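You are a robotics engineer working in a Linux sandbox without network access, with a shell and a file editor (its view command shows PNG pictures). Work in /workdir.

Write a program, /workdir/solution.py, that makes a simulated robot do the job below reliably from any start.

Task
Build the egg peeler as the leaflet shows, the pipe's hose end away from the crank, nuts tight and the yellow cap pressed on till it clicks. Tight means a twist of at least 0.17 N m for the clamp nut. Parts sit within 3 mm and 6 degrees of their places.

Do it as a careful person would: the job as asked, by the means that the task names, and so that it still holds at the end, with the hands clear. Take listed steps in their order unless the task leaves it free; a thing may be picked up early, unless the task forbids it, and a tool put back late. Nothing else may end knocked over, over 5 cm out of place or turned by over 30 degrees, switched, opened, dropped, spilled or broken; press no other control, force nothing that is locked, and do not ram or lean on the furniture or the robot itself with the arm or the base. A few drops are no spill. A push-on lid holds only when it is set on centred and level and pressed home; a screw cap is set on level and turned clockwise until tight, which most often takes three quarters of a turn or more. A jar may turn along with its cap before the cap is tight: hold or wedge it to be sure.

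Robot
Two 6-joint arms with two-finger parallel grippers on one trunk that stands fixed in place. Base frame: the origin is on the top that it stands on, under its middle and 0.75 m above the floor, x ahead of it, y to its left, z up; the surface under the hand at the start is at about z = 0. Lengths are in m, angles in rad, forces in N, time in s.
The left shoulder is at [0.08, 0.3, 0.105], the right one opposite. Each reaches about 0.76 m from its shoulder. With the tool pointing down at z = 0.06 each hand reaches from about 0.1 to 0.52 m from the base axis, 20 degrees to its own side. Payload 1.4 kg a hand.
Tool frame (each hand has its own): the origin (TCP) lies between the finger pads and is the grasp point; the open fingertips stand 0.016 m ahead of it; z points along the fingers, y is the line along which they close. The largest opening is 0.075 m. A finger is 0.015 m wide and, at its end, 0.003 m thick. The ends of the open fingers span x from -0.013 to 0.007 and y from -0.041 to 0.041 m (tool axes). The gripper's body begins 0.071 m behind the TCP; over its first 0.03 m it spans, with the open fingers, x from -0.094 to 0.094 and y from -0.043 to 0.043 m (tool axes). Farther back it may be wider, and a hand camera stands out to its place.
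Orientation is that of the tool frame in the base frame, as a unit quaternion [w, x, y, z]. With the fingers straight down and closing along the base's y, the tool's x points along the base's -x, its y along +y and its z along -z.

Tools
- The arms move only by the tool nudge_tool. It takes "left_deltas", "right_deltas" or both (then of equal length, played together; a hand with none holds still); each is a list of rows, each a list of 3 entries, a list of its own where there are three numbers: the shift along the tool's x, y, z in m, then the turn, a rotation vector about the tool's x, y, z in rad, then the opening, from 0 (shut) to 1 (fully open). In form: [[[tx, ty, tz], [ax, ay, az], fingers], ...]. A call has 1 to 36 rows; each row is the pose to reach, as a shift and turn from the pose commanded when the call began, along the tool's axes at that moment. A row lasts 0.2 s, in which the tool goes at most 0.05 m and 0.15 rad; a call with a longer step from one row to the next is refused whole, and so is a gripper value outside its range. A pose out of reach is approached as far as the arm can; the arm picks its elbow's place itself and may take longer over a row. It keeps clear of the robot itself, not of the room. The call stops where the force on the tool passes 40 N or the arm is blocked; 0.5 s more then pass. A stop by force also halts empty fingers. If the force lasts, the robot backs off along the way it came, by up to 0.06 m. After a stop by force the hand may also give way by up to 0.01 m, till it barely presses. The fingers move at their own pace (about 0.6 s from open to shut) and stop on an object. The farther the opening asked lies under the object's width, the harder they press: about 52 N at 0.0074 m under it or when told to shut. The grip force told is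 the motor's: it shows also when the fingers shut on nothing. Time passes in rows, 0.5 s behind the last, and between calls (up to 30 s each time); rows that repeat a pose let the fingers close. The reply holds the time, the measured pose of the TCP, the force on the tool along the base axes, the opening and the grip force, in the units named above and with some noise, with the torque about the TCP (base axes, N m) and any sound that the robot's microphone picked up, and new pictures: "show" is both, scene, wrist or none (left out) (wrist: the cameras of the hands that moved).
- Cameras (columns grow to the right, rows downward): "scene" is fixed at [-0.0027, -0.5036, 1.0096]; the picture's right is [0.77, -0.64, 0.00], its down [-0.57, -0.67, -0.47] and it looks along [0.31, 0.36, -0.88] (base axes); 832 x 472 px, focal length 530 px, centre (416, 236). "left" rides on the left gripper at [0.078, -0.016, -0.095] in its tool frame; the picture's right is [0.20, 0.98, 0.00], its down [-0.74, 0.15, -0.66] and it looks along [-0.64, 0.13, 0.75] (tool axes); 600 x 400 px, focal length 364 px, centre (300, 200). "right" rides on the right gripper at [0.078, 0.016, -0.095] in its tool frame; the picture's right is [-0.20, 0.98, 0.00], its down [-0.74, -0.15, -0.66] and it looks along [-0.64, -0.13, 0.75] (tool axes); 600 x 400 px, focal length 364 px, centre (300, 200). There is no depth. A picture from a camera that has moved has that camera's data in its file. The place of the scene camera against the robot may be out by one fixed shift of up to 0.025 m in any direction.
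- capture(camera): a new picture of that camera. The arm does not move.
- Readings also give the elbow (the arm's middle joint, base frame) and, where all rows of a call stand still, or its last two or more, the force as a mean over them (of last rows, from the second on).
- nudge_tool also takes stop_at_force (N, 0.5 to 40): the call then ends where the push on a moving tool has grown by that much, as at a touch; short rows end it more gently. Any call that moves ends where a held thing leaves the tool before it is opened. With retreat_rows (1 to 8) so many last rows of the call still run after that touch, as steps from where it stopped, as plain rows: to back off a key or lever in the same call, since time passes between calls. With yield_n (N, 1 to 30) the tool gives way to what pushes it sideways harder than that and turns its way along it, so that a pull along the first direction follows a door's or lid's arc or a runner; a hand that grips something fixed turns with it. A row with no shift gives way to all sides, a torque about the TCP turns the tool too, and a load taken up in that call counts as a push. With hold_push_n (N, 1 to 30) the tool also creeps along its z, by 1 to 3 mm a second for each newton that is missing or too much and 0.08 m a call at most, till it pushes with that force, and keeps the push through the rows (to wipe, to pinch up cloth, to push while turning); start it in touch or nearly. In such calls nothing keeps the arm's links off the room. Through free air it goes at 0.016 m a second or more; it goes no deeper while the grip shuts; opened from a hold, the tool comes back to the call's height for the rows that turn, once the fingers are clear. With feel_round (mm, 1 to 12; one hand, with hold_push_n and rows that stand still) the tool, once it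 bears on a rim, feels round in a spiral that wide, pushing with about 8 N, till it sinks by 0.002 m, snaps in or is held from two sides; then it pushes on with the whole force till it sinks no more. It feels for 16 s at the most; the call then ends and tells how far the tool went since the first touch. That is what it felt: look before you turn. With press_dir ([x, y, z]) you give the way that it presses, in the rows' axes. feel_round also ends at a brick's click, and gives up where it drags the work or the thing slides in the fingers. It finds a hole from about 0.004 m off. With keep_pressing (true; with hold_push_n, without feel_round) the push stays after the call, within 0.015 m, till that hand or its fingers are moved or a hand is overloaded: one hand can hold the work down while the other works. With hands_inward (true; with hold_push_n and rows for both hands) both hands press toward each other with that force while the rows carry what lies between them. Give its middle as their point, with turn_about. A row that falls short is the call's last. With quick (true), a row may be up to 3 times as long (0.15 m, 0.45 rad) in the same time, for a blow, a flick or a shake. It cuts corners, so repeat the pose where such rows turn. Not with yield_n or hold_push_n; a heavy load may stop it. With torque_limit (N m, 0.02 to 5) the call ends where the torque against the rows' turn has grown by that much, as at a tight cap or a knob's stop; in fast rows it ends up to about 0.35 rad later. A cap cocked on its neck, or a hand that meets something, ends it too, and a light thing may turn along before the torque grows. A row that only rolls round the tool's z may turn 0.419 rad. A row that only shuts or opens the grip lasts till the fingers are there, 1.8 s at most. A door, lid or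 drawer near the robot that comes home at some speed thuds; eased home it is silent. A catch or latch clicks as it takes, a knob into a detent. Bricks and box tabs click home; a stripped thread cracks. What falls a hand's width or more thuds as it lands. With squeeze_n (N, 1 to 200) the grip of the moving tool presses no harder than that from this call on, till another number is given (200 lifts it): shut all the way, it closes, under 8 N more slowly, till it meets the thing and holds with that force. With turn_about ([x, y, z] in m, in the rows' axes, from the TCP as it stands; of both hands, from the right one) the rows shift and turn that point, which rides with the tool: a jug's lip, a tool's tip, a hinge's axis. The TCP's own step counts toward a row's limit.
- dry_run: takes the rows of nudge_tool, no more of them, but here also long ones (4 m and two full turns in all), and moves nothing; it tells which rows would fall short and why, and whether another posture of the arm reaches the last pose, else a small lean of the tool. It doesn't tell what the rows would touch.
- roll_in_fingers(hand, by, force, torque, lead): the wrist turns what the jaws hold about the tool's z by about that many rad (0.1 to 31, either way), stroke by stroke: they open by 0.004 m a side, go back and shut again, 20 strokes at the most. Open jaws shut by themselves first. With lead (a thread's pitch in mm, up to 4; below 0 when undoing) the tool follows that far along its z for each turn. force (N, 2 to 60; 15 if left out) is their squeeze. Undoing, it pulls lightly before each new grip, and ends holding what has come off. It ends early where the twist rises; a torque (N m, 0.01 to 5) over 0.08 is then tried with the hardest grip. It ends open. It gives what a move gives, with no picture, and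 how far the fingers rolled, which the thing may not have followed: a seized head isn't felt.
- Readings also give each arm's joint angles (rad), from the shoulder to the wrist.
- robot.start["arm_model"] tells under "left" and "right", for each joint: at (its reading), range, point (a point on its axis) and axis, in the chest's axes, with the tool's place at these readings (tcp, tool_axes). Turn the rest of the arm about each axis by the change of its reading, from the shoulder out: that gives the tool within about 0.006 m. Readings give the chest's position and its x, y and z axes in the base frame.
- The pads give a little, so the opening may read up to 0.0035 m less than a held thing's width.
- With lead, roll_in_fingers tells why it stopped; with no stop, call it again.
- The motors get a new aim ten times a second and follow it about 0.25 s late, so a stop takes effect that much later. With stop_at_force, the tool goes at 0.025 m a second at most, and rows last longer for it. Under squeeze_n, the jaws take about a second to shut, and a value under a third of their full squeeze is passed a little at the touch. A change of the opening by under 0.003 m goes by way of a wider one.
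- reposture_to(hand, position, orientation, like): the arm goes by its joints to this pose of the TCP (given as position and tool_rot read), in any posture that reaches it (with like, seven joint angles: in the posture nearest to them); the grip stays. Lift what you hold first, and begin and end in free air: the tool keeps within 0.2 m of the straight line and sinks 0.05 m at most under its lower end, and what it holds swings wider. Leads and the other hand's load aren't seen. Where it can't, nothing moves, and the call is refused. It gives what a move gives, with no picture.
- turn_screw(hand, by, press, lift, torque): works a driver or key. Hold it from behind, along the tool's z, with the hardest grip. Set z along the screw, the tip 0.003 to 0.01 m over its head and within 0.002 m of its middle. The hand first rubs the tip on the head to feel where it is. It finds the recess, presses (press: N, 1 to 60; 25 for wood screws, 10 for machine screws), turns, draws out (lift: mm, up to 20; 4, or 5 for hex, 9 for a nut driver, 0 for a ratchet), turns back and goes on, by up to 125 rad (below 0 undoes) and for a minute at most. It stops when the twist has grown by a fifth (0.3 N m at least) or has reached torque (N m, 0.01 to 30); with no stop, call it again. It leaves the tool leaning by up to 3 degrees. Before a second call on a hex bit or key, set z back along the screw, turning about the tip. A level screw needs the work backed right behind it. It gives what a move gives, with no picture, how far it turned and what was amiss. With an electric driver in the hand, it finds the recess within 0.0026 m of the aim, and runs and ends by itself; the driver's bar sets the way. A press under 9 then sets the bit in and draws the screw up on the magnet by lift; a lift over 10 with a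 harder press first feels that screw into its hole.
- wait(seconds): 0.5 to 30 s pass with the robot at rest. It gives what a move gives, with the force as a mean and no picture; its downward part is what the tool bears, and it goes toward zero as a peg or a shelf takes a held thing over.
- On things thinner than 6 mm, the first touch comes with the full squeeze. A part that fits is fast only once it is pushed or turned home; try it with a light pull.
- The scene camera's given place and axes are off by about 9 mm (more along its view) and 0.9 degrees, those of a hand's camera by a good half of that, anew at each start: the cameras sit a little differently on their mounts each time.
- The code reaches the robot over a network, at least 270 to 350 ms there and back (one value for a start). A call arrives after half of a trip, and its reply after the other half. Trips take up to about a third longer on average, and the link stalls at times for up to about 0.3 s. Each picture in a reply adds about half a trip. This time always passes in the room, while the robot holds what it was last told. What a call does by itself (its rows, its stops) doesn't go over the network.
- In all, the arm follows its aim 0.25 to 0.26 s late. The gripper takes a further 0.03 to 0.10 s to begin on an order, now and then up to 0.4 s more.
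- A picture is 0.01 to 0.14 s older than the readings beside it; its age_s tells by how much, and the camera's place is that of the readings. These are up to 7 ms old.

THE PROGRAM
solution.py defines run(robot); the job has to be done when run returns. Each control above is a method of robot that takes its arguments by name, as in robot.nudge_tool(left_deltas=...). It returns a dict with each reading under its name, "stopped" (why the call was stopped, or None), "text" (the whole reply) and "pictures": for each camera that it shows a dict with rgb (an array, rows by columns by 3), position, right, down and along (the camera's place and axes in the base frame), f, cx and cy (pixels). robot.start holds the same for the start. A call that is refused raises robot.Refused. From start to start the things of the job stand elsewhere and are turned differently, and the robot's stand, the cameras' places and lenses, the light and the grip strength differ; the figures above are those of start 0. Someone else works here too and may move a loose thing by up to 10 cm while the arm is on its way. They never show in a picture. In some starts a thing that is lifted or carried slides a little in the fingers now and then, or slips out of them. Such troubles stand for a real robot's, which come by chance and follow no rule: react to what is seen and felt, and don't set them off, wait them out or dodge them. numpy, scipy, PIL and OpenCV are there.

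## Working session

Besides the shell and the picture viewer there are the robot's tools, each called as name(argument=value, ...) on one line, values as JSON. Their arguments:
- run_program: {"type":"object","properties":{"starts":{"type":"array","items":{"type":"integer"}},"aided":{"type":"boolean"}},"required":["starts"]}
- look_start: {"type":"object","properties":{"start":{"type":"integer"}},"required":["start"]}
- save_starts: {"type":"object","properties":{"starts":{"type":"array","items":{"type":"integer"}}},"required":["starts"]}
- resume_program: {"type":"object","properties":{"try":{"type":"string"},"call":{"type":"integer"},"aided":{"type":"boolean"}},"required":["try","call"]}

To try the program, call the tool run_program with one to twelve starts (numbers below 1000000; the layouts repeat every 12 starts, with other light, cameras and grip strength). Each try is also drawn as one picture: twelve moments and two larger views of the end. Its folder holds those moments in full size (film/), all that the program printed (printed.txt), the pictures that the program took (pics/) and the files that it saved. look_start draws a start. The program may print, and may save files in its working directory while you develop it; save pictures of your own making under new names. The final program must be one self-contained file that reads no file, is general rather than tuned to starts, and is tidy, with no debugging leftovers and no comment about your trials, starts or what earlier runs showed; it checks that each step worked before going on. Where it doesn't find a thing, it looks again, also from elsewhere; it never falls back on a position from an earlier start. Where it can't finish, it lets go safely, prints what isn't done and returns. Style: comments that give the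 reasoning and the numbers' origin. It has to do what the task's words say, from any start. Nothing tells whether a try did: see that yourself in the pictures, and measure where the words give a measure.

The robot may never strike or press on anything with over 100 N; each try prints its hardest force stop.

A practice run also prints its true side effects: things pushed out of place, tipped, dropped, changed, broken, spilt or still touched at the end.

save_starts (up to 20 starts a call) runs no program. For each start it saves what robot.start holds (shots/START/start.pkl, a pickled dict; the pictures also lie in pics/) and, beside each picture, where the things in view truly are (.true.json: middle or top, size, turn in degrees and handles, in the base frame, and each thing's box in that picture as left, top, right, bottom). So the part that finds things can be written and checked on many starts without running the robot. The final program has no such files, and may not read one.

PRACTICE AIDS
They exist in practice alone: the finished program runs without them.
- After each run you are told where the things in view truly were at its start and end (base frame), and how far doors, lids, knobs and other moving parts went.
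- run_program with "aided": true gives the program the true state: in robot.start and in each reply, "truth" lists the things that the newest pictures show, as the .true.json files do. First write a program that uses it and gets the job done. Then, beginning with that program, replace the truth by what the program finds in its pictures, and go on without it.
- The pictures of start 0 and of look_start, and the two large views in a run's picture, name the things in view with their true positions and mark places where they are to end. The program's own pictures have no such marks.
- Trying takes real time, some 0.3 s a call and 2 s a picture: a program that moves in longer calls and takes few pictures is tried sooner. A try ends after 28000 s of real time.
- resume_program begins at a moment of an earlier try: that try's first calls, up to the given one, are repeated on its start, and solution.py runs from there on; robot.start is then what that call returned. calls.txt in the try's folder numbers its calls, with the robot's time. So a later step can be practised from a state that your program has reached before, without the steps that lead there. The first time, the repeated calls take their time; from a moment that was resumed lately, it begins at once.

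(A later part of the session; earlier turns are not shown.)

```bash
cd /workdir; sed -n 1560,2135p solution.py
```

```text
    at = along[-1] * np.cumsum(speed) / speed.sum()
    return tool_pose(hand, np.transpose([np.interp(at, along, angles) for angles in path.T]))


def ways_up(q):
    """Postures over q, from q itself to ones that clear everything. An arm that points far
    inward may also have to swing forward, as drawing it back brings the hand to the mast."""
    high = LIFTED + q * [1, 0, 0, 0, 0, 1]
    ways = [(0, 0, 0), (0, 0.1, 0), (0, 0.22, 0), (0, 0.4, 0), (0.2, 0.08, 0), (0.5, 0.1, 0), (1, 0, 0)]
    ways += [(0, 0.15, 0.15), (0, 0.25, 0.4), (0, 0.45, 0.3)] * bool(abs(q[0]) > 1)
    return np.array([q + share * (high - q) - [ahead * np.sign(q[0]), back, 0, 0, 0, 0] for share, back, ahead in ways])


def deltas(rows):
    """The arguments that tell the robot to take each arm through its poses."""
    return {arm.hand + "_deltas": [[T[:3, 3].tolist(), rotvec(T[:3, :3]).tolist(), arm.opening]
                                   for T in inv(arm.order) @ arm.orders(poses)] for arm, poses in rows.items()}


class Rig:
    """The robot's controls. Poses handed to it are true poses; see Arm."""

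    def __init__(self, robot):
        self.robot = robot
        self.arms = [Arm(hand, robot.start) for hand in HANDS]
        self.stopped = ""  # why the last move was cut short
        self.heard = ""  # the sounds since this was last emptied

    def nudge(self, **arguments):
        try:
            reply = self.robot.nudge_tool(**arguments)
        except self.robot.Refused as refusal:
            raise Trouble(f"a move was refused: {refusal}") from None
        for arm in self.arms:
            arm.read(reply)
        self.pictures = reply.get("pictures")
        self.heard += reply.get("heard") or ""
        return reply

    def play(self, rows, show="none", **options):
        """Run rows, given per arm as poses in the motors' terms; tell whether all went through."""
        length = max(len(poses) for poses in rows.values())
        for first in range(0, length, MOST_ROWS):
            part = {arm: poses[np.minimum(np.arange(first, min(first + MOST_ROWS, length)), len(poses) - 1)]
                    for arm, poses in rows.items()}
            reply = self.nudge(show=show, **deltas(part), **options)
            short = [arm for arm in rows if any(key.startswith(arm.hand + " hand out of reach") for key in reply)]
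            leans = [key for key in reply if "leant on" in key]
            self.stopped = reply["stopped"] or "out of reach" * bool(short) or "".join(leans)
            for arm, poses in part.items():
                arm.aim, arm.order = poses[-1], arm.orders(poses[-1])
                if reply["stopped"] or arm in short:  # then the robot aims at about where it is
                    arm.aim, arm.order, arm.unsure = arm.reading, arm.reading, True
            if self.stopped:
                return False
        return True

    def can_reach(self, arm, postures):
        """Whether the robot would let the arm go on through these postures; it has limits of its own."""
        path = tool_pose(arm.hand, through(np.array([joint_angles(arm.hand, arm.aim), *postures]), 3)[1:])
        return "fall short" not in self.robot.dry_run(**deltas({arm: path}))["text"]

    def renew_aim(self, arm):
        """Make the robot's aim the one that is counted with here. Only for free air, and for
        postures from which the robot has no cause to change to another."""
        x, y, z, w = Rotation.from_matrix(arm.order[:3, :3]).as_quat().tolist()
        try:
            arm.read(self.robot.reposture_to(hand=arm.hand, position=arm.order[:3, 3].tolist(),
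                                             orientation=[w, x, y, z], like=arm.motors))
        except self.robot.Refused:
            return
        arm.unsure = False

    def led(self, arm, tools, keep):
        """Postures for a path that begins at the tool, and ends with a share of the lead that the
        aim has over it. What friction adds to that lead is chance, the rest of it lasts."""
        path = arm.joints_for(tools)
        if joint_room(path[1:]).min() < -0.02:
            arm.setbacks.append(tools[-1])
            raise Trouble("a pose is out of reach")
        return path + np.linspace(1, keep, len(path))[:, None] * (joint_angles(arm.hand, arm.aim) - path[0])

    def glide(self, arm, T, pace=0.3, keep=0.5, **options):
        return self.play({arm: paced(arm.hand, self.led(arm, straight(arm.tool, T), keep), pace)}, **options)

    def aim_at(self, arm, q, pace):
        arm.unsure = True
        return self.play({arm: paced(arm.hand, np.array([joint_angles(arm.hand, arm.aim), q]), pace)})

    def push(self, arm, T, force, place=None):
        """With the tool held up at T, the load is to push with that force at its middle or at a place."""
        q, point = arm.joints_for(T), arm.hold[:3, 3] if place is None else apply(inv(T), place)
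        return self.aim_at(arm, q + arm.lead(q, force, point), 0.18)

    def relax(self, arm):
        """Bring the aim back to the hand, so that it presses on nothing."""
        self.aim_at(arm, arm.joints, 0.3)

    def settle(self, arm, T, within):
        """Reach T closely: the joints' friction leaves each move about a millimetre off."""
        for round_ in range(5):
            off = gap_between(T, arm.tool)
            if np.linalg.norm(off[:3]) < within and np.linalg.norm(off[3:]) < 12 * within:
                return
            stuck = round_ > 1 and 2.5 * MM < np.linalg.norm(off[:3]) < 6 * MM  # a stretched arm needs more lead
            if not self.glide(arm, T, keep=0.9 if stuck else 0.5) or np.linalg.norm(arm.force) > 12:
                break
        if np.linalg.norm(gap_between(T, arm.tool)[:3]) > 3.5 * MM:
            arm.setbacks.append(T)
            raise Trouble("the hand does not get where it should")

    def route(self, arm, goal, relief):
        """The cheapest of some ways through the air, by its length and by how close it passes."""
        start = joint_angles(arm.hand, arm.aim)
        paths = through(np.array([[start, a, b, goal] for a in ways_up(start) for b in ways_up(goal)]), 12)
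        paths = paths[joint_room(paths[:, 2:-2]).min(1) > min(0.01, joint_room(start), joint_room(goal)) - 1e-6]
        tools = arm.true_tool(paths)
        steps = strides(tools)
        load = arm.load_points()
        gaps = [arm.gap] if arm.load else {round(gap, 3) for gap in (arm.gap, arm.opening * FULL_GAP)}
        near, wide = (np.min([motor_clearance(relief, arm.hand, paths, widen)]
                             + [clearance(relief, tools, gap, widen, load) for gap in gaps], axis=0)
                      for widen in (1, 12))
        allowed = np.minimum(near[:, [0, -1]].min(1, keepdims=True), 0) - 1.5 * MM
        # A load may slide down on the way, and small things may lie where none is known.
        low = np.minimum(wide - 0.015 * bool(arm.load), tools[..., 2, 3] - 0.06)
        risk = np.clip(0.025 - low, 0, 0.04) + 2 * np.maximum(crowding(arm.hand, paths), 0)
        cost = (steps * (1 + 300 * (risk[:, 1:] + risk[:, :-1]))).sum(1) + 1e4 * (near < allowed).any(1)
        if cost.min() >= 1e4:
            arm.setbacks.append(arm.true_tool(goal))
            raise Trouble("there is no clear way")
        return paths[cost.argmin()]

    def travel(self, goals):
        """Move arms through the air; each has a goal posture and a relief to keep clear of."""
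        rows = {arm: paced(arm.hand, self.route(arm, *goal), 0.75 if arm.load else 0.95)
                for arm, goal in goals.items()}
        if not self.play(rows):
            for arm, (q, _) in goals.items():
                arm.setbacks.append(arm.true_tool(q))
            raise Trouble("a move was cut short: " + self.stopped)
        for arm, (q, _) in goals.items():
            lag = np.linalg.norm((arm.aim - arm.reading)[:3, 3])
            if lag > 0.025 and not arm.unsure:
                arm.unsure = True
                raise Trouble("something holds the hand back")
            if (arm.unsure or lag > 2.5 * MM) and arm.ease(q) > 0.05:
                self.renew_aim(arm)

    def grip(self, arm, gap):
        arm.opening = float(np.clip(gap / FULL_GAP, 0, 1))
        self.play({arm: arm.aim[None]})

    def looks(self, arms):
        self.play({arm: arm.aim[None] for arm in arms}, show="wrist")
        return [View(self.pictures[arm.hand], arm, arm.joints, arm.gap) for arm in arms]

    def look(self, arm):
        return self.looks([arm])[0]


# ---------------------------------------------------------------- looking around

# Places on the table, 2 cm apart, that one of the arms can reach.
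CELLS = np.array([(x, y, 0.012) for x in np.arange(0.02, 0.73, 0.02) for y in np.arange(-0.66, 0.67, 0.02)])
CELLS = CELLS[np.min([np.linalg.norm(CELLS - BASE[hand], axis=1) for hand in HANDS], axis=0) < 0.64]
CELLS = CELLS[np.min([np.linalg.norm(CELLS - T[:3, 3], axis=1) for _, T in ROBOT_PARTS], axis=0) > 0.06]

# Until they have been found, the frame and the parts may stand anywhere, and the leaflet anywhere
# at the back. While both arms move, each keeps to its half; else the other one is parked.
ANYTHING_LOW = (Shape([box((-100, 760), (-700, 700), (0, 108))]), np.eye(4))
ANY_LEAFLET = (Shape([slab((-700, 700), [(-480, 0), (-630, 270), (-760, 270), (-760, 0)])]), turn(EZ, np.pi / 2))
FENCE = Shape([box((-100, 430), (-40, 40), (0, 600))])
PARKED = {hand: np.array([1.0 * side, -0.3, 1.6, 1.3, 0, 0]) for hand, side in SIDE.items()}
PARKED_ARM = Shape([box((-105, 110), (-48, 48), (0, 420)), box((110, 340), (-60, 60), (0, 420))])


def sharpness(points, cameras):
    """How well, from 0 to 1, cameras [..., 4, 4] show things at points, by distance and slant."""
    sight = np.float32(points) - np.float32(cameras[..., None, :3, 3])
    far = np.linalg.norm(sight, axis=-1)
    return np.minimum((0.27 / far) ** 2, 1) * ramp(-sight[..., 2] / far, 0.2, 0.6)


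def rough_frames(view):
    """Poses that the frame may have in a picture; its two piers look alike from either end."""
    found = [T for _, T in Overhead(view, ROBOT_PARTS).search(FRAME, 0)[:3]]
    return found + [T @ shift(sum(PIERS) * MM) @ turn(EZ, np.pi) for T in found]


def around(places, spread):
    """Weights for CELLS: high near the places, and a little everywhere."""
    apart = np.linalg.norm(CELLS[:, None, :2] - np.array(places)[:, :2], axis=2).min(1)
    return np.exp(-0.5 * (apart / spread) ** 2) + 0.012


class Viewpoints:
    """Postures from which one arm can look at the table, on its own side and over everything."""

    def __init__(self, arm):
        self.arm = arm
        low, high = (-1.7, 0.1, 0.24, 2.0, -1.0, -2.0), (1.7, 0.44, 0.52, 3.5, 1.0, 2.0)
        q = bend_arm(*np.random.default_rng(0).uniform(low, high, (40000, 6)).T)
        q = q[(ease(q) > 0.1) & (crowding(arm.hand, np.nan_to_num(q)) < -0.01)][:6000]
        relief = Relief(ROBOT_PARTS + [ANYTHING_LOW, ANY_LEAFLET, (FENCE, shift(y=-0.04 * SIDE[arm.hand]))])
        free = np.minimum(clearance(relief, arm.true_tool(q), FULL_GAP, 14), motor_clearance(relief, arm.hand, q, 14))
        self.postures = q[free > 0.03][:1500]
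        # Directions from the camera, in steps of 10 pixels, in which the fingers leave the view free.
        slopes = np.stack([*np.meshgrid(np.arange(-29, 30), np.arange(-19, 16)), np.full((35, 59), 36.4)], -1)
        rays = apply(arm.mount, slopes.reshape(-1, 3))
        hidden = np.any([shape.hides(apply(inv(T), rays), apply(inv(T), arm.mount[:3, 3]), 3 * MM)
                         for shape, T in fingers_at(np.eye(4), FULL_GAP)], axis=0)
        self.free = np.pad(~hidden.reshape(35, 59), 1)
        self.freshness = np.ones(len(self.postures))

    def take(self, number):
        """That posture. It and those near it are passed over for the next few pictures."""
        eyes = self.cameras()[:, :3, 3]
        near = np.exp(-(np.linalg.norm(eyes - eyes[number], axis=1) / 0.07) ** 2)
        self.freshness = (0.1 + 0.9 * self.freshness) * (1 - near)
        return self.postures[number]

    def cameras(self):
        return self.arm.true_tool(self.postures) @ self.arm.mount

    def sights(self, points):
        """How well each posture shows each point."""
        cameras = np.float32(self.cameras())
        X = (np.float32(points) - cameras[:, None, :3, 3]) @ cameras[:, :3, :3]
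        u, v = (np.clip(36.4 * X[..., k] / np.maximum(X[..., 2], 1e-3) + middle, 0, 2 * middle).astype(int)
                for k, middle in ((0, 30), (1, 20)))
        return self.free[np.minimum(v, 36), u] * sharpness(points, cameras)


class Lookout(Rig):
    """The robot with its picture of the table, and the ways to keep that up to date."""

    def __init__(self, robot):
        super().__init__(robot)
        self.scene = Scene()
        self.viewpoints = {arm: Viewpoints(arm) for arm in self.arms}
        self.sightings = []

    def relief(self, arm=None, without=(), both=False):
        """What an arm has to keep clear of; the other arm is parked, unless both move."""
        bodies = self.scene.bodies(without) + [ANY_LEAFLET] * bool(self.scene.missing([LEAFLET]))
        bodies += [ANYTHING_LOW] * bool(self.scene.missing([FRAME]))
        for hand in HANDS:
            if arm and hand != arm.hand:
                bodies.append((FENCE, shift(y=0.04 * SIDE[hand])) if both else
                              (PARKED_ARM, shift(*BASE[hand]) @ turn(EZ, PARKED[hand][0])))
        return Relief(bodies)

    def park(self, arms):
        for arm in arms:
            if np.abs(arm.joints - PARKED[arm.hand]).max() > 0.1:
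                self.travel({arm: (PARKED[arm.hand], self.relief())})

    def go(self, arm, q):
        self.park([other for other in self.arms if other is not arm])
        self.travel({arm: (q, self.relief(arm))})

    def look_from(self, goals):
        """Send arms to postures on their own sides, and take a picture with each."""
        with contextlib.suppress(Trouble):  # a picture from short of there is of use too
            self.travel({arm: (q, self.relief(arm, both=len(goals) > 1)) for arm, q in goals.items()})
        return self.looks(list(goals))

    def look_at(self, unseen, arms):
        """Take the pictures that show the most of what is unseen (a weight for each of CELLS,
        which is lowered by as much as they do show)."""
        goals, left, open_ = {}, unseen.copy(), unseen > 0.01 * unseen.max()
        for arm in arms:
            points = self.viewpoints[arm]
            sights = points.sights(CELLS[open_])
            way = np.abs(points.postures - arm.joints).max(1)
            best = (sights @ np.float32(left[open_]) * (1 - 0.04 * way) * points.freshness).argmax()
            goals[arm] = points.take(best)
            left[open_] *= 1 - 0.8 * sights[best]
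        views = self.look_from(goals)
        for view in views:
            unseen *= self.left_unseen(view)
        return views

    def view_of(self, thing, arm, earlier=()):
        """A picture that shows a thing whole and near, from another side than the earlier ones, and
< truncated lines 287-318 >
...    if found.belief < max((0.4 if thing.kind.spin is EX else 0.5) - 0.1 * self.scene.doubts(thing), 0.3):
            raise Missing(thing)
        thing.pose = thing.kind.nearest(found.pose, thing.pose)

    def left_unseen(self, view):
        """What a picture leaves of the chance that something lies at each of CELLS unnoticed."""
        left = 1 - 0.8 * view.shows(CELLS, self.scene.bodies(self.scene.of(TRAY))) * sharpness(CELLS, view.pose)
        for leaflet in self.scene.of(LEAFLET):
            x, y, _ = apply(inv(leaflet.pose), CELLS).T
            left[(x > 0.18) | ((x > 0.03) & (np.abs(y) < 0.2))] = 0
        return left

    def survey(self):
        views = self.find_frame()
        views += self.study_frame()
        unseen = np.ones(len(CELLS))
        for view in views:
            view.refresh()
            unseen *= self.left_unseen(view)
        for _ in range(4):
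            views += self.look_at(unseen, self.arms)
        self.search((TRAY, LEAFLET, *PARTS), unseen, views)

    def find_frame(self):
        """Look at the middle of the table till the frame shows whole. The first pictures also
        tell where each camera sits on its gripper."""
        unseen = np.exp(-0.5 * (((CELLS - [0.35, 0, 0]) / [0.12, 0.17, 1]) ** 2).sum(1))
        views, mounts, found = [], {}, []
        for round_ in range(8):
            new = self.look_at(unseen, self.arms)
            views += new
            for view in new:
                mount, score = measure_mount(view)
                if score > mounts.get(view.arm, 0):
                    mounts[view.arm], view.arm.measured_mount = score, mount
                    view.arm.set_errors(view.arm.errors)
                view.refresh()
                found += [(rate(view, FRAME, T, ROBOT_PARTS, (8, 5, 3, 1.5, 0.8), UNCALIBRATED), view)
                          for T in rough_frames(view)]
            match, view = max(found, key=lambda entry: entry[0].score * ramp(entry[0].share, 0.3, 0.9))
            if round_ > 0 and match.score * ramp(match.share, 0.3, 0.9) > 0.68 - 0.03 * round_:
                self.sightings.append(sighting(view, match))
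                self.scene.things.append(Thing(FRAME, calibrate(self.arms, self.sightings)))
                self.sight_frame([other for other in views if other is not view])
                return views
        raise Trouble("the frame is not to be seen")

    def sight_frame(self, views):
        """Calibrate the arms further with those of the views that show the frame well."""
        frame = self.scene.frame
        for view in views:
            view.refresh()
            matches = [rate(view, FRAME, T, ROBOT_PARTS, (8, 5, 3, 1.5, 0.8), UNCALIBRATED)
                       for T in (frame.pose, slid(view, FRAME.shape, frame.pose, 0.04))]
            match = max(matches, key=lambda match: match.score)
            if match.score > 0.6 and match.share > 0.4:
                self.sightings.append(sighting(view, match))
                frame.pose = calibrate(self.arms, self.sightings)

    def study_frame(self):
        """Look at the frame from postures that differ as much as they can in every joint."""
        views, tried = [], {arm: [s.joints for s in self.sightings if s.arm is arm] for arm in self.arms}
        for round_ in range(7):
            if round_ >= 3 and min(sum(s.arm is arm for s in self.sightings) for arm in self.arms) >= 5:
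                break
            goals = {}
            for arm, points in self.viewpoints.items():
                sights = points.sights(apply(self.scene.frame.pose, thinned(FRAME.shape.edges, 60)[:, :3]))
                worth = (sights > 0).mean(1) ** 3 * sights.mean(1) ** 0.5
                good = points.postures[np.argsort(worth)[-70:]]
                apart = (good[:, None] - np.array(tried[arm] + [np.full(6, 9)])) * [1, 1, 1, 1, 1, 0.4]
                goals[arm] = good[np.linalg.norm(apart, axis=2).min(1).argmax()]
                tried[arm].append(goals[arm])
            views += self.look_from(goals)
            self.sight_frame(views[-2:])
        return views

    def search(self, kinds, unseen, views):
        """Find what is missing of these kinds, in the views given and in as many more as it takes.
        The longer it takes, the fainter a find will do; each is checked from close by later."""
        overheads = []
        for least in (0.56, 0.54, 0.5, 0.46, 0.42, 0.38, 0.34, 0.34):
            hiders = self.scene.bodies(self.scene.of(TRAY))
            overheads += [Overhead(view, hiders) for view in views[len(overheads):]]
            self.scene.find([kind for kind in kinds if kind.facing], views, overheads, least - 0.14)
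            self.scene.find([kind for kind in kinds if not kind.facing], views, overheads, least)
            if not self.scene.missing(kinds):
                return
            for _ in range(2):
                views += self.look_at(unseen, self.arms)

    def seek(self, kind, places):
        """Search for what is missing of one kind, at first around some places."""
        self.park(self.arms)
        for arm in self.arms:
            arm.opening = 1.0
        unseen = around(places, 0.06) if len(places) else np.ones(len(CELLS))
        self.search([kind], unseen, self.look_at(unseen, self.arms) + self.look_at(unseen, self.arms))

    def fit_frame(self, view, known, starts=()):
        """The frame with all that is on it, as one more picture shows it. `known` is the inverse
        variance of its pose so far; the new one is returned."""
        frame = self.scene.frame
        hiders = self.scene.hiders(view, frame.pose, FRAME.radius, [frame] + self.scene.fitted) + view.arm.held(view)
        matches = [fit(view, self.scene.assembly(), T, known, (5, 3, 1.5, 0.8), hiders) for T in (frame.pose, *starts)]
        match = max(matches, key=lambda match: match.score + 0.05 * (match is matches[0]))
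        if match.score < 0.5:  # a load can shift the arm in its play by 2 mm, unseen by the motors
            freer = fit(view, self.scene.assembly(), match.pose, known / 8, (5, 3, 1.5, 0.8), hiders)
            if freer.score > match.score + 0.1:
                match, known = freer, known / 8
        moved = np.linalg.norm(match.pose[:3, 3] - frame.place)
        if match.score < 0.25 + min(10 * moved, 0.08) and match.share > 0.15:  # chance edges give up to 0.2
            raise Missing(frame)
        self.scene.move_frame(match.pose)
        return np.linalg.inv(np.linalg.inv(match.certainty + known) + np.linalg.inv(leeway(0.3, 0.3, 0.1, 0.1)))

    def place_frame(self, view):
        """The same for a first picture from another posture, in which the arm's errors differ."""
        start = slid(view, self.scene.assembly(), self.scene.frame.pose, 0.012, view.arm.held(view))
        return self.fit_frame(view, leeway(1.5, 1, 0.3, 0.4), [start])

    def seek_frame(self):
        self.park(self.arms)
        frame, whole = self.scene.frame, self.scene.assembly()
        unseen = around(apply(frame.pose, FRAME.shape.body), 0.03)
        for round_ in range(10):
            if round_ == 4:  # it is not near where it was
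                unseen = around([frame.place], 0.15)
            found = [fit(view, whole, T, leeway(25, 1.5, 0.4, 8), (8, 5, 3, 1.5, 0.8), ROBOT_PARTS)
                     for view in self.look_at(unseen, [arm for arm in self.arms if not arm.load])
                     for T in [frame.pose] + rough_frames(view)]
            match = max(found, key=lambda match: match.score * ramp(match.share, 0.3, 0.7))
            if match.score * ramp(match.share, 0.3, 0.7) > 0.48:
                return self.scene.move_frame(laid_flat(match.pose))
        raise Missing(frame)


UNCALIBRATED = leeway(30, 30, 6, 10)  # how far off a picture can be before the arm is calibrated


# ---------------------------------------------------------------- the leaflet

class Step:
    """A kind of part goes on a seat (mm, in the frame). It first meets what guides it `entry` mm
    higher, is lowered as far as `release`, and lies at `rest` when the fingers have left it."""

    def __init__(self, kind, place, entry, release=0, rest=0):
        self.kind, self.seat = kind, shift(*np.array(place) * MM)
        self.entry, self.release, self.rest = entry * MM, release * MM, rest * MM


MIDDLE = sum(PIERS) / 2
STAGES = [[Step(PAN, (MIDDLE, 0, 30), 66)],
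          [Step(BLOCK, (x, 0, 63), 50) for x in PIERS],
          [Step(DRIVE, (MIDDLE, -ROLLER_Y, 62.5), 18)],
          [Step(IDLER, (MIDDLE, ROLLER_Y, 62.5), 18, 11)],  # no finger fits between the rollers
          [Step(CLAMP, (x, 0, 96), 24) for x in PIERS],
          [Step(NUT, (x, y * STUD_Y, 93), 14, 6, 6) for x in PIERS for y in BOTH],  # it rests on the thread
          [Step(GUARD, (MIDDLE, y * GUARD_Y, 81.3), 22) for y in BOTH],
          [Step(SPACER, (*SPINDLE_XY, 61), 58)],
          [Step(WHEEL, (*SPINDLE_XY, 84), 32)],
          [Step(CAP, (*SPINDLE_XY, 104), 10, 2.5)],  # it meets its catch there
          [Step(PIPE, (MIDDLE, 0, 132), 14)]]


# ---------------------------------------------------------------- taking parts and putting them down

# The fingers come square to a part with what its pinch has to spare; at a cost, with half of it.
# Where they can't get square to it they come at a slant, and tip it into line as they close.
Approach = namedtuple("Approach", "slant spare cost")
APPROACHES = [Approach(slant * DEG, spare, cost) for slant, spare, cost
              in ((0, 1, 0), (0, 0.5, 2), (-14, 1.5, 2.5), (14, 1.5, 2.5), (-22, 1.5, 4), (22, 1.5, 4))]


def slanted(approach, width):
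    """The tool's pose as it comes, against its pose on a part of that width, which tips on its lower edge."""
    edge = np.multiply.outer(width, np.sign(approach.slant) * EY / 2) + 8 * MM * EZ
    T = turns(0, np.full(np.shape(width), approach.slant))
    T[..., :3, 3] = edge - edge @ rot(EX * approach.slant).T
    return T


# One carry of a part: `grasp` is the tool's pose in the part's frame, and `stop` the place on
# the table where it is to be put down for another grasp, or None if it goes to its seat.
Carry = namedtuple("Carry", "cost arm grasp approach width spare stop")


def leaning(kind, T, axis, angle):
    """The pose in which a part that rests at T leans about a level axis on its lower edge."""
    tipped = nudged(T, np.r_[0, 0, 0, angle * unit(axis)])
    return shift(z=apply(T, kind.shape.corners)[:, 2].min() - apply(tipped, kind.shape.corners)[:, 2].min()) @ tipped


def wrong_face(view, T):
    """Whether a nut that is taken to lie at T clearly shows the other face than it then should. Its
    hole is countersunk on the underside, from a radius of 3.1 mm to 4.3. There, that face has
    an edge at least half as strong as the hole's, and the upper face at most a fifth."""
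    facing = T[:3, 2] @ unit(view.eye - T[:3, 3])
    centres = np.array([(x, y, 7 * np.sign(facing)) for x, y in itertools.product(np.linspace(-1, 1, 9), repeat=2)])
    circles = np.arange(2.7, 4.8, 0.2)[:, None, None] * turns(2, np.arange(0, 360, 10) * DEG)[:, :3, 0]
    uv = np.float32(view.pixels(apply(T, np.vstack(centres[:, None, None] + circles) * MM)))
    grey = cv2.remap(np.log(view.image.mean(2) + 8), uv[..., 0], uv[..., 1], cv2.INTER_CUBIC)
    grey = grey.reshape(len(centres), len(circles), -1)
    edges = np.median(np.abs(grey[:, 2:] - grey[:, :-2]), axis=2).max(0)
    return abs(facing) > 0.6 and edges.max() > 0.15 and (edges[-3:].max() > 0.36 * edges[:3].max()) == (facing > 0)


def with_handle(view, match, hiders):
    """A match of the wheel, turned till its handle fits too. Too few edges tell that for a plain
    fit to follow, and the wheel turns by up to 8 degrees as the pads close on its hub."""
    prior = leeway(0.5, 0.5, 0.3, 3)
    turned = [fit(view, WHEEL.shape, match.pose @ turn(EZ, angle * DEG), prior, (2.5, 1.5, 0.8), hiders)
              for angle in (0, -4, 4, -8, 8, -12, 12)]
    return match._replace(pose=max(turned, key=lambda other: other.score + 0.02 * (other is turned[0])).pose)


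class Hands(Lookout):

    def __init__(self, robot):
        super().__init__(robot)
        self.regrasps = 0  # since a part was last fitted; each makes the next dearer

    def taking_costs(self, kind, T, reliefs, approach=APPROACHES[0]):
        """[arm, grasp, symmetry], for a part that lies at T."""
        grasps = GRASPS[kind]
        tools = grasps.tools @ slanted(approach, grasps.width[:, None])
        gaps = grasps.width + approach.spare * grasps.spare
        ground = self.scene.ground(T[:2, 3])
        lowest = apply(T, kind.shape.corners)[:, 2].min()
        if not ground and lowest < 6 * MM:  # it is on the table, whatever pictures say, and a slanted finger may be too
            T = shift(z=2 * MM * bool(approach.slant) - lowest) @ T
        cost = np.array([grasp_costs(arm, T, tools, gaps, relief, 0.012) for arm, relief in zip(self.arms, reliefs)])
        if ground == PLATES[FRAME]:  # the closing fingers must not get hold of what it lies on
            cost = np.maximum(cost, [grasp_costs(arm, T, tools, grasps.width - 3 * MM, relief, 0.012)
                                     for arm, relief in zip(self.arms, reliefs)])
        cost[:, grasps.width * abs(np.sin(approach.slant)) > 11 * MM] = np.inf  # the upper finger would pass over it
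        return cost + approach.cost + 3 * bool(ground and approach.slant)  # on pegs and holders it can't tip

    def seating_costs(self, arm, step, tools, widths, relief, lenient=False):
        goal, rise = self.scene.frame.pose @ shift(z=step.release) @ step.seat, step.entry - step.release + 5 * MM
        return 1.5 * grasp_costs(arm, goal, tools, widths + 4 * MM, relief, rise, lenient)

    def stops(self, kind, relief, rest):
        """Poses, well spread, in which a part can rest free on the table or on a tray: most of them
        within easy reach of both arms, and some of each alone. The table is only known to reach
        as far to the sides as the arms' feet and the trays."""
        sides = [-0.35, 0.35] + [tray.place[1] + 0.15 * side for tray in self.scene.of(TRAY) for side in BOTH]
        poses = headings_of(kind, rest, 0.2 * kind.radius)
        reach = np.array([np.linalg.norm(CELLS - BASE[hand], axis=1) for hand in HANDS])
        cramped = np.maximum(0.22 - reach.min(0), 0) + np.maximum(0.19 - np.linalg.norm(CELLS, axis=1), 0)
        wishes = [np.abs(reach.max(0) - 0.37)] * max(3, 14 // len(poses))
        wishes += list(np.abs(reach - 0.3) + 0.1 * reach[::-1])
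        found = []
        for T in poses:
            X = CELLS[:, None] + apply(T, thinned(kind.shape.edges, 120)[:, :3])
            ground = relief.under(X).min(1)
            free = (relief.under(X, 14).max(1) < ground + 0.5 * MM) & (ground < 9 * MM)
            free &= (X[..., 1].min(1) > min(sides)) & (X[..., 1].max(1) < max(sides)) & (X[..., 0].min(1) > 0.02)
            for wish in wishes:
```

```bash
cd /workdir; sed -n 1843,1882p solution.py; echo ......; sed -n 2200,2400p solution.py
```

```text
    def view_of(self, thing, arm, earlier=()):
        """A picture that shows a thing whole and near, from another side than the earlier ones, and
        if it can be by this arm. How far along itself a long thing lies shows only from its side."""
        points, axis = apply(thing.pose, thinned(thing.shape.corners, 30)) + 3 * MM * EZ, thing.pose[:3, 0]
        bodies, options = [(shape, inv(T)) for shape, T in self.scene.bodies([thing])], []
        for looker, viewpoints in self.viewpoints.items():
            sights, cameras = viewpoints.sights(points), viewpoints.cameras()
            ways = unit(thing.place - cameras[:, :3, 3])
            effort = 8 + np.abs(viewpoints.postures - looker.joints).max(1)
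            effort += 8 * looker.reluctance(cameras @ inv(looker.mount))
            worth = (sights > 0).mean(1) ** 3 * sights.mean(1) * (1 + viewpoints.freshness) / effort
            worth *= 1 + 2 * (looker is arm)
            if thing.kind.long:
                worth *= 0.1 + ramp(np.abs(ways @ axis), 0.6, 0.15)
                worth *= 0.3 + ramp(np.abs(ways @ np.cross(axis, EZ)), 0.1, 0.5)
            for view in earlier:
                worth *= 0.1 + ramp(np.linalg.norm(ways - unit(thing.place - view.eye), axis=1), 0.15, 0.7)
            for k in np.argsort(worth)[-15:]:
                hidden = np.any([shape.hides(apply(back, points), apply(back, cameras[k, :3, 3]))
                                 for shape, back in bodies], axis=0)
                options.append((worth[k] * (1.05 - hidden.mean()) ** 2, looker, k))
        _, looker, k = max(options, key=lambda option: option[0])
        looker.opening = 1.0
        self.go(looker, self.viewpoints[looker].take(k))
        return self.look(looker)

    def study(self, thing, arm):
        """Bring a loose part's pose up to date with two pictures."""
        views = [self.view_of(thing, arm)]
        views.append(self.view_of(thing, arm, views))
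        self.scene.follow_trays(views)
        found = self.scene.reconsider(thing, views)
        # Round, shiny parts show the least; and what is found a second time is taken more on trust.
        if found.belief < max((0.4 if thing.kind.spin is EX else 0.5) - 0.1 * self.scene.doubts(thing), 0.3):
            raise Missing(thing)
        thing.pose = thing.kind.nearest(found.pose, thing.pose)

    def left_unseen(self, view):
        """What a picture leaves of the chance that something lies at each of CELLS unnoticed."""
......
        """How far the tool has to be over T for the hand, at these openings, and its load to clear all that is near."""
        lowest = clearance(self.relief(), np.array([T] * len(gaps)), np.array(gaps), 6, arm.load_points()).min()
        return np.clip(0.01 - lowest, 0.03, 0.09)

    def way_down(self, arm, T, height, square=True):
        """Tool poses that lead from so much over T to T, lined up before the fingers get between
        things. Pads that are square to a leaning part stay in their planes for the last 45 mm."""
        y, way = T[:3, 1], []
        for level in [height - 5 * MM] + [0.02] * bool(height > 0.04):
            below = shift(*square * min(level, 0.045) * y[2] * (y[2] * EZ - y) / (1 - y[2] ** 2)) @ T
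            above = arm.true_tool(self.over(arm, below, level))
            aside = abs((above[:3, 3] - below[:3, 3] - level * EZ) @ y)
            way.append(above if aside < 3 * MM else shift(z=level) @ below)  # else a finger would land on the part
        return np.array([*way, T])

    def descend(self, arm, way):
        for T in way[:-1]:
            self.settle(arm, T, 1.8 * MM)
        self.glide(arm, way[-1])
        self.settle(arm, way[-1], 1.4 * MM)

    def sink(self, arm, T, stride):
        """Go straight down toward T by strides, till the hand is there or something holds it up;
        tell which. The arm gives by about 2 mm a newton, so a stride also bounds the push."""
        height = arm.tool[2, 3] - T[2, 3]
        while height > 0:
            height = height - stride if height > 1.3 * stride else 0
            if not self.glide(arm, shift(z=height) @ T, 0.12, keep=0) or arm.tool[2, 3] - T[2, 3] > height + 4.5 * MM:
                return False
        return True

    def inspect(self, thing, arm, reach):
        """Look at a studied part past the fingers, which takes out the arm's errors in this posture,
        and tell how well (0 to 1) it is seen to be still in its place."""
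        view = self.look(arm)
        match = self.scene.refit(view, thing, reach, leeway(4, 2, 0.1, 0.3))
        T = thing.kind.lengthwise_as(match.pose, thing.pose, thing.place)
        moved = np.linalg.norm(T[:3, 3] - thing.place)
        if match.share < 0.12:
            return 1.0
        if match.score > 0.3 and moved < 9 * MM:
            thing.pose = T
            if thing.kind is NUT and match.score > 0.5 and wrong_face(view, T):
                thing.pose = T @ turn(EX, np.pi)
                return 0.0
        return match.score * (moved < 5.5 * MM)

    def approach(self, thing, step):
        """Study a part, hover over it, and settle on a carry that the robot can make, and on the
        height from which the hand is to come down for it."""
        self.study(thing, self.plan(thing, step, False).arm)
        arm, doubted = None, False
        for _ in range(14):
            carry = self.plan(thing, step)
            T = thing.pose @ carry.grasp
            if not np.isfinite(carry.cost):
                if thing.kind.spin is None:
                    break
                thing.pose = thing.pose @ turn(thing.kind.spin, 6.5 * DEG)  # for grasps between those tried
            elif carry.arm is not arm:
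                arm = carry.arm
                arm.opening = 1.0
                self.go(arm, self.over(arm, T, 0.075))
                if self.inspect(thing, arm, 0.008) < 0.4 and not doubted:
                    self.study(thing, arm)
                    arm, doubted = None, True
            else:
                arm.opening = min((carry.width + carry.approach.spare * carry.spare) / FULL_GAP, 1)
                height = min(self.headroom(arm, T, [arm.opening * FULL_GAP]), 0.07)
                way = arm.joints_for(self.way_down(arm, T, height, not carry.approach.slant))
                if np.isfinite(way).all() and self.can_reach(arm, way):
                    return carry, height
                arm.setbacks.append(T)
        raise Awkward(thing)

    def pick(self, thing, step):
        carry, height = self.approach(thing, step)
        arm = carry.arm
        self.grip(arm, arm.opening * FULL_GAP)  # up here, the fingers sweep nothing along as they narrow
        self.go(arm, self.over(arm, thing.pose @ carry.grasp, height))
        if self.inspect(thing, arm, 0.004) < 0.2:
            raise Trouble(f"the {thing.kind.name} has moved")
        T = thing.pose @ carry.grasp
        self.descend(arm, self.way_down(arm, T, height, not carry.approach.slant))
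        if carry.approach.slant:  # the upper finger gets past a low part's edge only with the other one on the ground
            self.sink(arm, shift(z=-4 * MM) @ T, 4 * MM)
        self.grip(arm, 0)
        if not (arm.grips and -2 * MM < carry.width - arm.gap < 4 * MM):  # the pads give by up to 3.5 mm
            arm.setbacks.append(T)
            self.let_go(arm)
            raise Trouble(f"the fingers missed the {thing.kind.name}")
        arm.load, arm.width, arm.spare, arm.taken_at, thing.held = thing, arm.gap, carry.spare, arm.tool, True
        slip = gap_between(inv(arm.tool) @ T, np.eye(4)) * [1, 0, 1, 0, 1, 0]  # the pads take out the rest
        arm.hold = nudged(np.eye(4), slip) @ slanted(carry.approach, carry.width) @ inv(carry.grasp)
        self.lift_clear(arm)
        return carry

    def lift_clear(self, arm):
        """Go straight up till the hand and its load are off all pegs, studs and slots."""
        self.rise(arm, self.headroom(arm, arm.tool, [arm.gap] if arm.load else np.linspace(arm.gap, FULL_GAP, 5)))

    def let_go(self, arm):
        """Open, by no more than there is room for, and go up."""
        self.relax(arm)
        wide = arm.gap + max(1.3 * arm.spare, 6 * MM)
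        roomy = clearance(self.relief(), arm.tool[None], wide, 1)[0] > 0
        if arm.load:
            arm.load.pose, arm.load.held, arm.load = arm.tool @ arm.hold, False, None
        self.grip(arm, wide if roomy else arm.gap + 6 * MM)
        self.lift_clear(arm)

    def fit_load(self, view):
        """Find the held part in the picture. The pads centre it and set it square to them, but
        it may have slid down between them, and pivoted about the line on which they close."""
        arm = view.arm
        if not arm.grips:
            raise Trouble(f"the {arm.load.kind.name} has slipped out")
        kind, y = arm.load.kind, view.tool[:3, 1]
        level = unit(np.cross(y, EZ))
        axes = block_diag(view.tool[:3, :3], np.c_[level, y, np.cross(level, y)])
        pivot = 4 if kind.radius > 0.03 else 1.5  # a small part has no lever to be turned by
        yaw = 1.5 if kind.radius > 0.055 else 0.05  # only in a large one do pictures tell more than the pads
        prior = axes @ np.diag(1 / np.r_[np.array([3, 0.4, 2]) * MM, np.array([0.03, pivot, yaw]) * DEG] ** 2) @ axes.T
        hiders = self.scene.hiders(view, view.tool @ arm.hold, kind.radius, self.scene.of(TRAY))
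        down = -view.tool[2, :3] * [1, 0, 1]
        best = best_worth = None
        for drop, angle in itertools.product(np.arange(0, 31, 5) * MM, np.array([0, -9, 9, -19, 19, -30, 30]) * DEG):
            T = view.tool @ turn(EY, angle) @ shift(*drop * down) @ arm.hold
            match = fit(view, kind.shape, T, prior, (9, 6, 4, 2.5, 1.5, 0.8), hiders)
            worth = match.score * ramp(match.share, 0.05, 0.2) - 0.07 * bool(drop) - 0.12 * bool(angle)
            if best is None:
                best, best_worth = match, match.score
            elif worth > best_worth:
                best, best_worth = match, worth
            if best_worth > 0.5:
                break
        if kind is WHEEL:
            best = with_handle(view, best, hiders)
        hold = kind.nearest(inv(view.tool) @ best.pose, arm.hold)
        kept = kind.lengthwise_as(hold, arm.hold, 7 * MM * EZ)
        if best.score > 0.3:  # one end seen at a slant tells less than the study did, unless the part has slid
            sagged = np.linalg.norm(apply(inv(kept), np.zeros(3)) - apply(inv(arm.hold), np.zeros(3)))
            arm.hold = hold if sagged > 4.5 * MM or kind.apart(hold, kept) > 14 * MM else kept

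    def set_down(self, arm, stop):
        """Stand the load on the table: at that stop, or else where it suits the way it is held."""
        thing, relief = arm.load, self.relief(arm)
        self.regrasps += 1
        for height in (0.05, 0.014):
            T = None if stop is None else self.cheapest(arm, [stop], relief)
            if T is None or arm.reluctance(T[None]) > 4:
                T = self.cheapest(arm, self.detours(thing)[0], relief)
            if T is None:
                return self.put_back(arm)
            stop = T @ arm.hold
            self.go(arm, self.over(arm, T, height))
            self.fit_load(self.look(arm))
        T = thing.kind.nearest(stop, arm.tool @ arm.hold) @ inv(arm.hold)
        self.settle(arm, shift(z=8 * MM) @ T, 2.5 * MM)
        self.sink(arm, shift(z=-2.5 * MM) @ T, 6 * MM)
        self.let_go(arm)
        thing.pose = self.scene.at_rest(thing.kind, stop)

    def put_back(self, arm):
        """Lower a load that sits askew in the fingers where it came from, till it touches."""
        self.go(arm, self.over(arm, arm.taken_at, 0.06))
        self.sink(arm, arm.taken_at, 7 * MM)
        self.let_go(arm)

    def cheapest(self, arm, places, relief):
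        """The best tool pose that has the load at one of the places, if there is any."""
        tools = (GRASPS[arm.load.kind].symmetries @ inv(arm.hold))[None]
        options = [(cost, T @ tool) for T in places for cost, tool in
                   zip(grasp_costs(arm, T, tools, np.array([arm.width + 6 * MM]), relief, 0.015, True)[0], tools[0])]
        cost, T = min(options, key=lambda option: option[0], default=(np.inf, None))
        return T if np.isfinite(cost) else None


# ---------------------------------------------------------------- fitting parts to the frame

# How a guard goes into its slots, which are 5.6 mm wide and end 69.5 mm from the middle. Leaning by
# 12 degrees, its lowest edge may land anywhere in a slot or on the near lip, and can go 8 mm deep.
# Each move gives the two ends of that edge (mm from the middle between the slots' tops: toward the
# first end, the way it leans, up), a force (N), and the end that pushes with it.
GUARD_LEAN = 12 * DEG
SLOTTING = [([(65.5, -1.2, 3), (-71.5, -1.2, 13)], (0, 0, 0), 0),
            ([(65.5, -1.2, -2), (-71.5, -1.2, 9)], (0, 0, -1.3), 0),
            ([(69.5, 2.3, -3), (-67.5, -1.2, 9)], (1.8, 2, -2), 0),
            ([(69.3, 1.3, -7.5), (-67.5, -1.2, 5)], (0.8, 0, -1.2), 0),
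            ([(69.3, 1.3, -7.5), (-67.5, -1.2, -2)], (0.8, 0, -1), 1),
            ([(69.3, 1.3, -7.5), (-67.5, 2.3, -3)], (0.8, 2, -1.3), 1),
            ([(69.0, 1.3, -7.5), (-68.0, 1.3, -7.5)], (0.3, 0, -1.2), 1)]


class Fitter(Hands):

    def seat_pose(self, step, height):
        return self.scene.frame.pose @ shift(z=height) @ step.seat

    def seating(self, arm, step):
        """The best tool pose for putting the load, as it is held now, on its seat."""
```

```bash
cd /workdir; cat src/l_job.py; cat mont.py
```

```text
# ---------------------------------------------------------------- the job

MISHAPS = Trouble, ValueError, IndexError  # the last two come of sums with a pose that is out of reach


class Job(Fitter):

    def __init__(self, robot):
        super().__init__(robot)
        self.placed = {}  # the part that is on each step's seat
        self.done = set()

    def choose(self, steps):
        """Of the parts and seats that are left of one stage, the pair to begin with."""
        kind = steps[0].kind
        if not self.scene.loose(kind):
            self.seek(kind, [])
        things = self.scene.loose(kind)
        if not things:
            raise Trouble(f"no {kind.name} is to be seen")
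        if len(things) == len(steps) == 1:
            return things[0], steps[0]
        costs = np.minimum([[self.plan(thing, step, False).cost for step in steps] for thing in things], 15)
        i, j = min(zip(*linear_sum_assignment(costs)), key=lambda pair: costs[pair])
        return things[i], steps[j]

    def advance(self, steps):
        """Do one of these steps, or bring a part nearer to its seat."""
        step = next((step for step in steps if step in self.placed), None)
        if step is None:
            thing, step = self.choose(steps)
            carry = self.pick(thing, step)
            if carry.stop is not None:
                return self.set_down(carry.arm, carry.stop)
            self.heard = ""
            self.insert(carry.arm, step)
            if step.kind is CAP:
                self.press_home(carry.arm, step)
            self.let_go(carry.arm)
            if step.kind is not CAP:  # its click has told that it is home
                self.check_seat(carry.arm, thing, step)
            self.placed[step], self.regrasps = thing, 0
        thing = self.placed[step]
        if step.kind is NUT:
            self.tighten(thing, step)
        thing.seat, thing.pose = step.seat, self.seat_pose(step, 0)
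        self.done.add(step)

    def free_hands(self):
        """Take each hand off whatever it is at. A load that has slipped out is returned, with the
        way that it was carried."""
        lost = []
        for arm in self.arms:
            if arm.load and not arm.grips:
                lost.append((arm.load, np.linspace(arm.load.place, (arm.tool @ arm.hold)[:3, 3], 8)))
                arm.load = None
            if not arm.load and arm.opening == 0:
                self.let_go(arm)
            elif clearance(self.relief(), arm.tool[None], arm.gap, 4, arm.load_points()) < 0.012:
                self.relax(arm)
                self.lift_clear(arm)
        return lost

    def recover(self, trouble):
        """Get back to empty hands and a true picture of the table."""
        lost = self.free_hands()
        thing = getattr(trouble, "thing", None)
        if thing is self.scene.frame:
            self.seek_frame()
        elif thing is not None and thing in self.scene.things:
            lost.append((thing, [thing.place]))
            if isinstance(trouble, Missing):
                self.scene.mirages.append(thing)
        for thing, _ in lost:
            self.scene.things.remove(thing)
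        for arm in self.arms:
            if arm.load:
                self.fit_load(self.look(arm))
                self.set_down(arm, None if self.scene.under(arm.load.place) is self.scene.frame else arm.load.pose)
        for thing, places in lost:
            self.seek(thing.kind, places)

    def build(self, steps):
        """Do one stage of the leaflet, taking up again whatever goes wrong."""
        trouble = None
        for _ in range(8 + 4 * len(steps)):
            try:
                if trouble:
                    self.recover(trouble)
                    trouble = None
                self.advance([step for step in steps if step not in self.done])
            except MISHAPS as new:
                note("TROUBLE", new)
                trouble = new
            if self.done.issuperset(steps):
                return
        raise trouble or Trouble(f"the {steps[0].kind.name} can't be brought to its seat")

    def stand_clear(self):
        self.free_hands()
        for arm in self.arms:
            if arm.load:
                self.put_back(arm)
        self.park(self.arms)


def run(robot):
    job = Job(robot)
    try:
        job.survey()
        for steps in STAGES:
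            job.build(steps)
    except MISHAPS as trouble:
        left = [step.kind.name for steps in STAGES for step in steps if step not in job.done]
        print(f"Gave up, as {trouble}. Not done: {', '.join(left)}.")
    try:
        job.stand_clear()
    except MISHAPS as trouble:
        print(f"The hands are not clear: {trouble}.")
import sys,cv2,numpy as np
def mont(files,out,cols=2,scale=1.0,flip=False):
    ims=[]
    for f in files:
        im=cv2.imread(f) if isinstance(f,str) else f
        if flip: im=im[::-1,::-1].copy()
        if scale!=1: im=cv2.resize(im,None,fx=scale,fy=scale,interpolation=cv2.INTER_CUBIC if scale>1 else cv2.INTER_AREA)
        if isinstance(f,str): cv2.putText(im,f.split('/')[-1],(3,12),0,0.45,(0,255,255),1)
        ims.append(im)
    h=max(i.shape[0] for i in ims); w=max(i.shape[1] for i in ims)
    rows=(len(ims)+cols-1)//cols
    M=np.zeros((rows*h,cols*w,3),np.uint8)
    for k,im in enumerate(ims): M[k//cols*h:k//cols*h+im.shape[0],k%cols*w:k%cols*w+im.shape[1]]=im
    cv2.imwrite(out,M)
if __name__=='__main__':
    mont(sys.argv[5:],sys.argv[1],int(sys.argv[2]),float(sys.argv[3]),int(sys.argv[4]))
```

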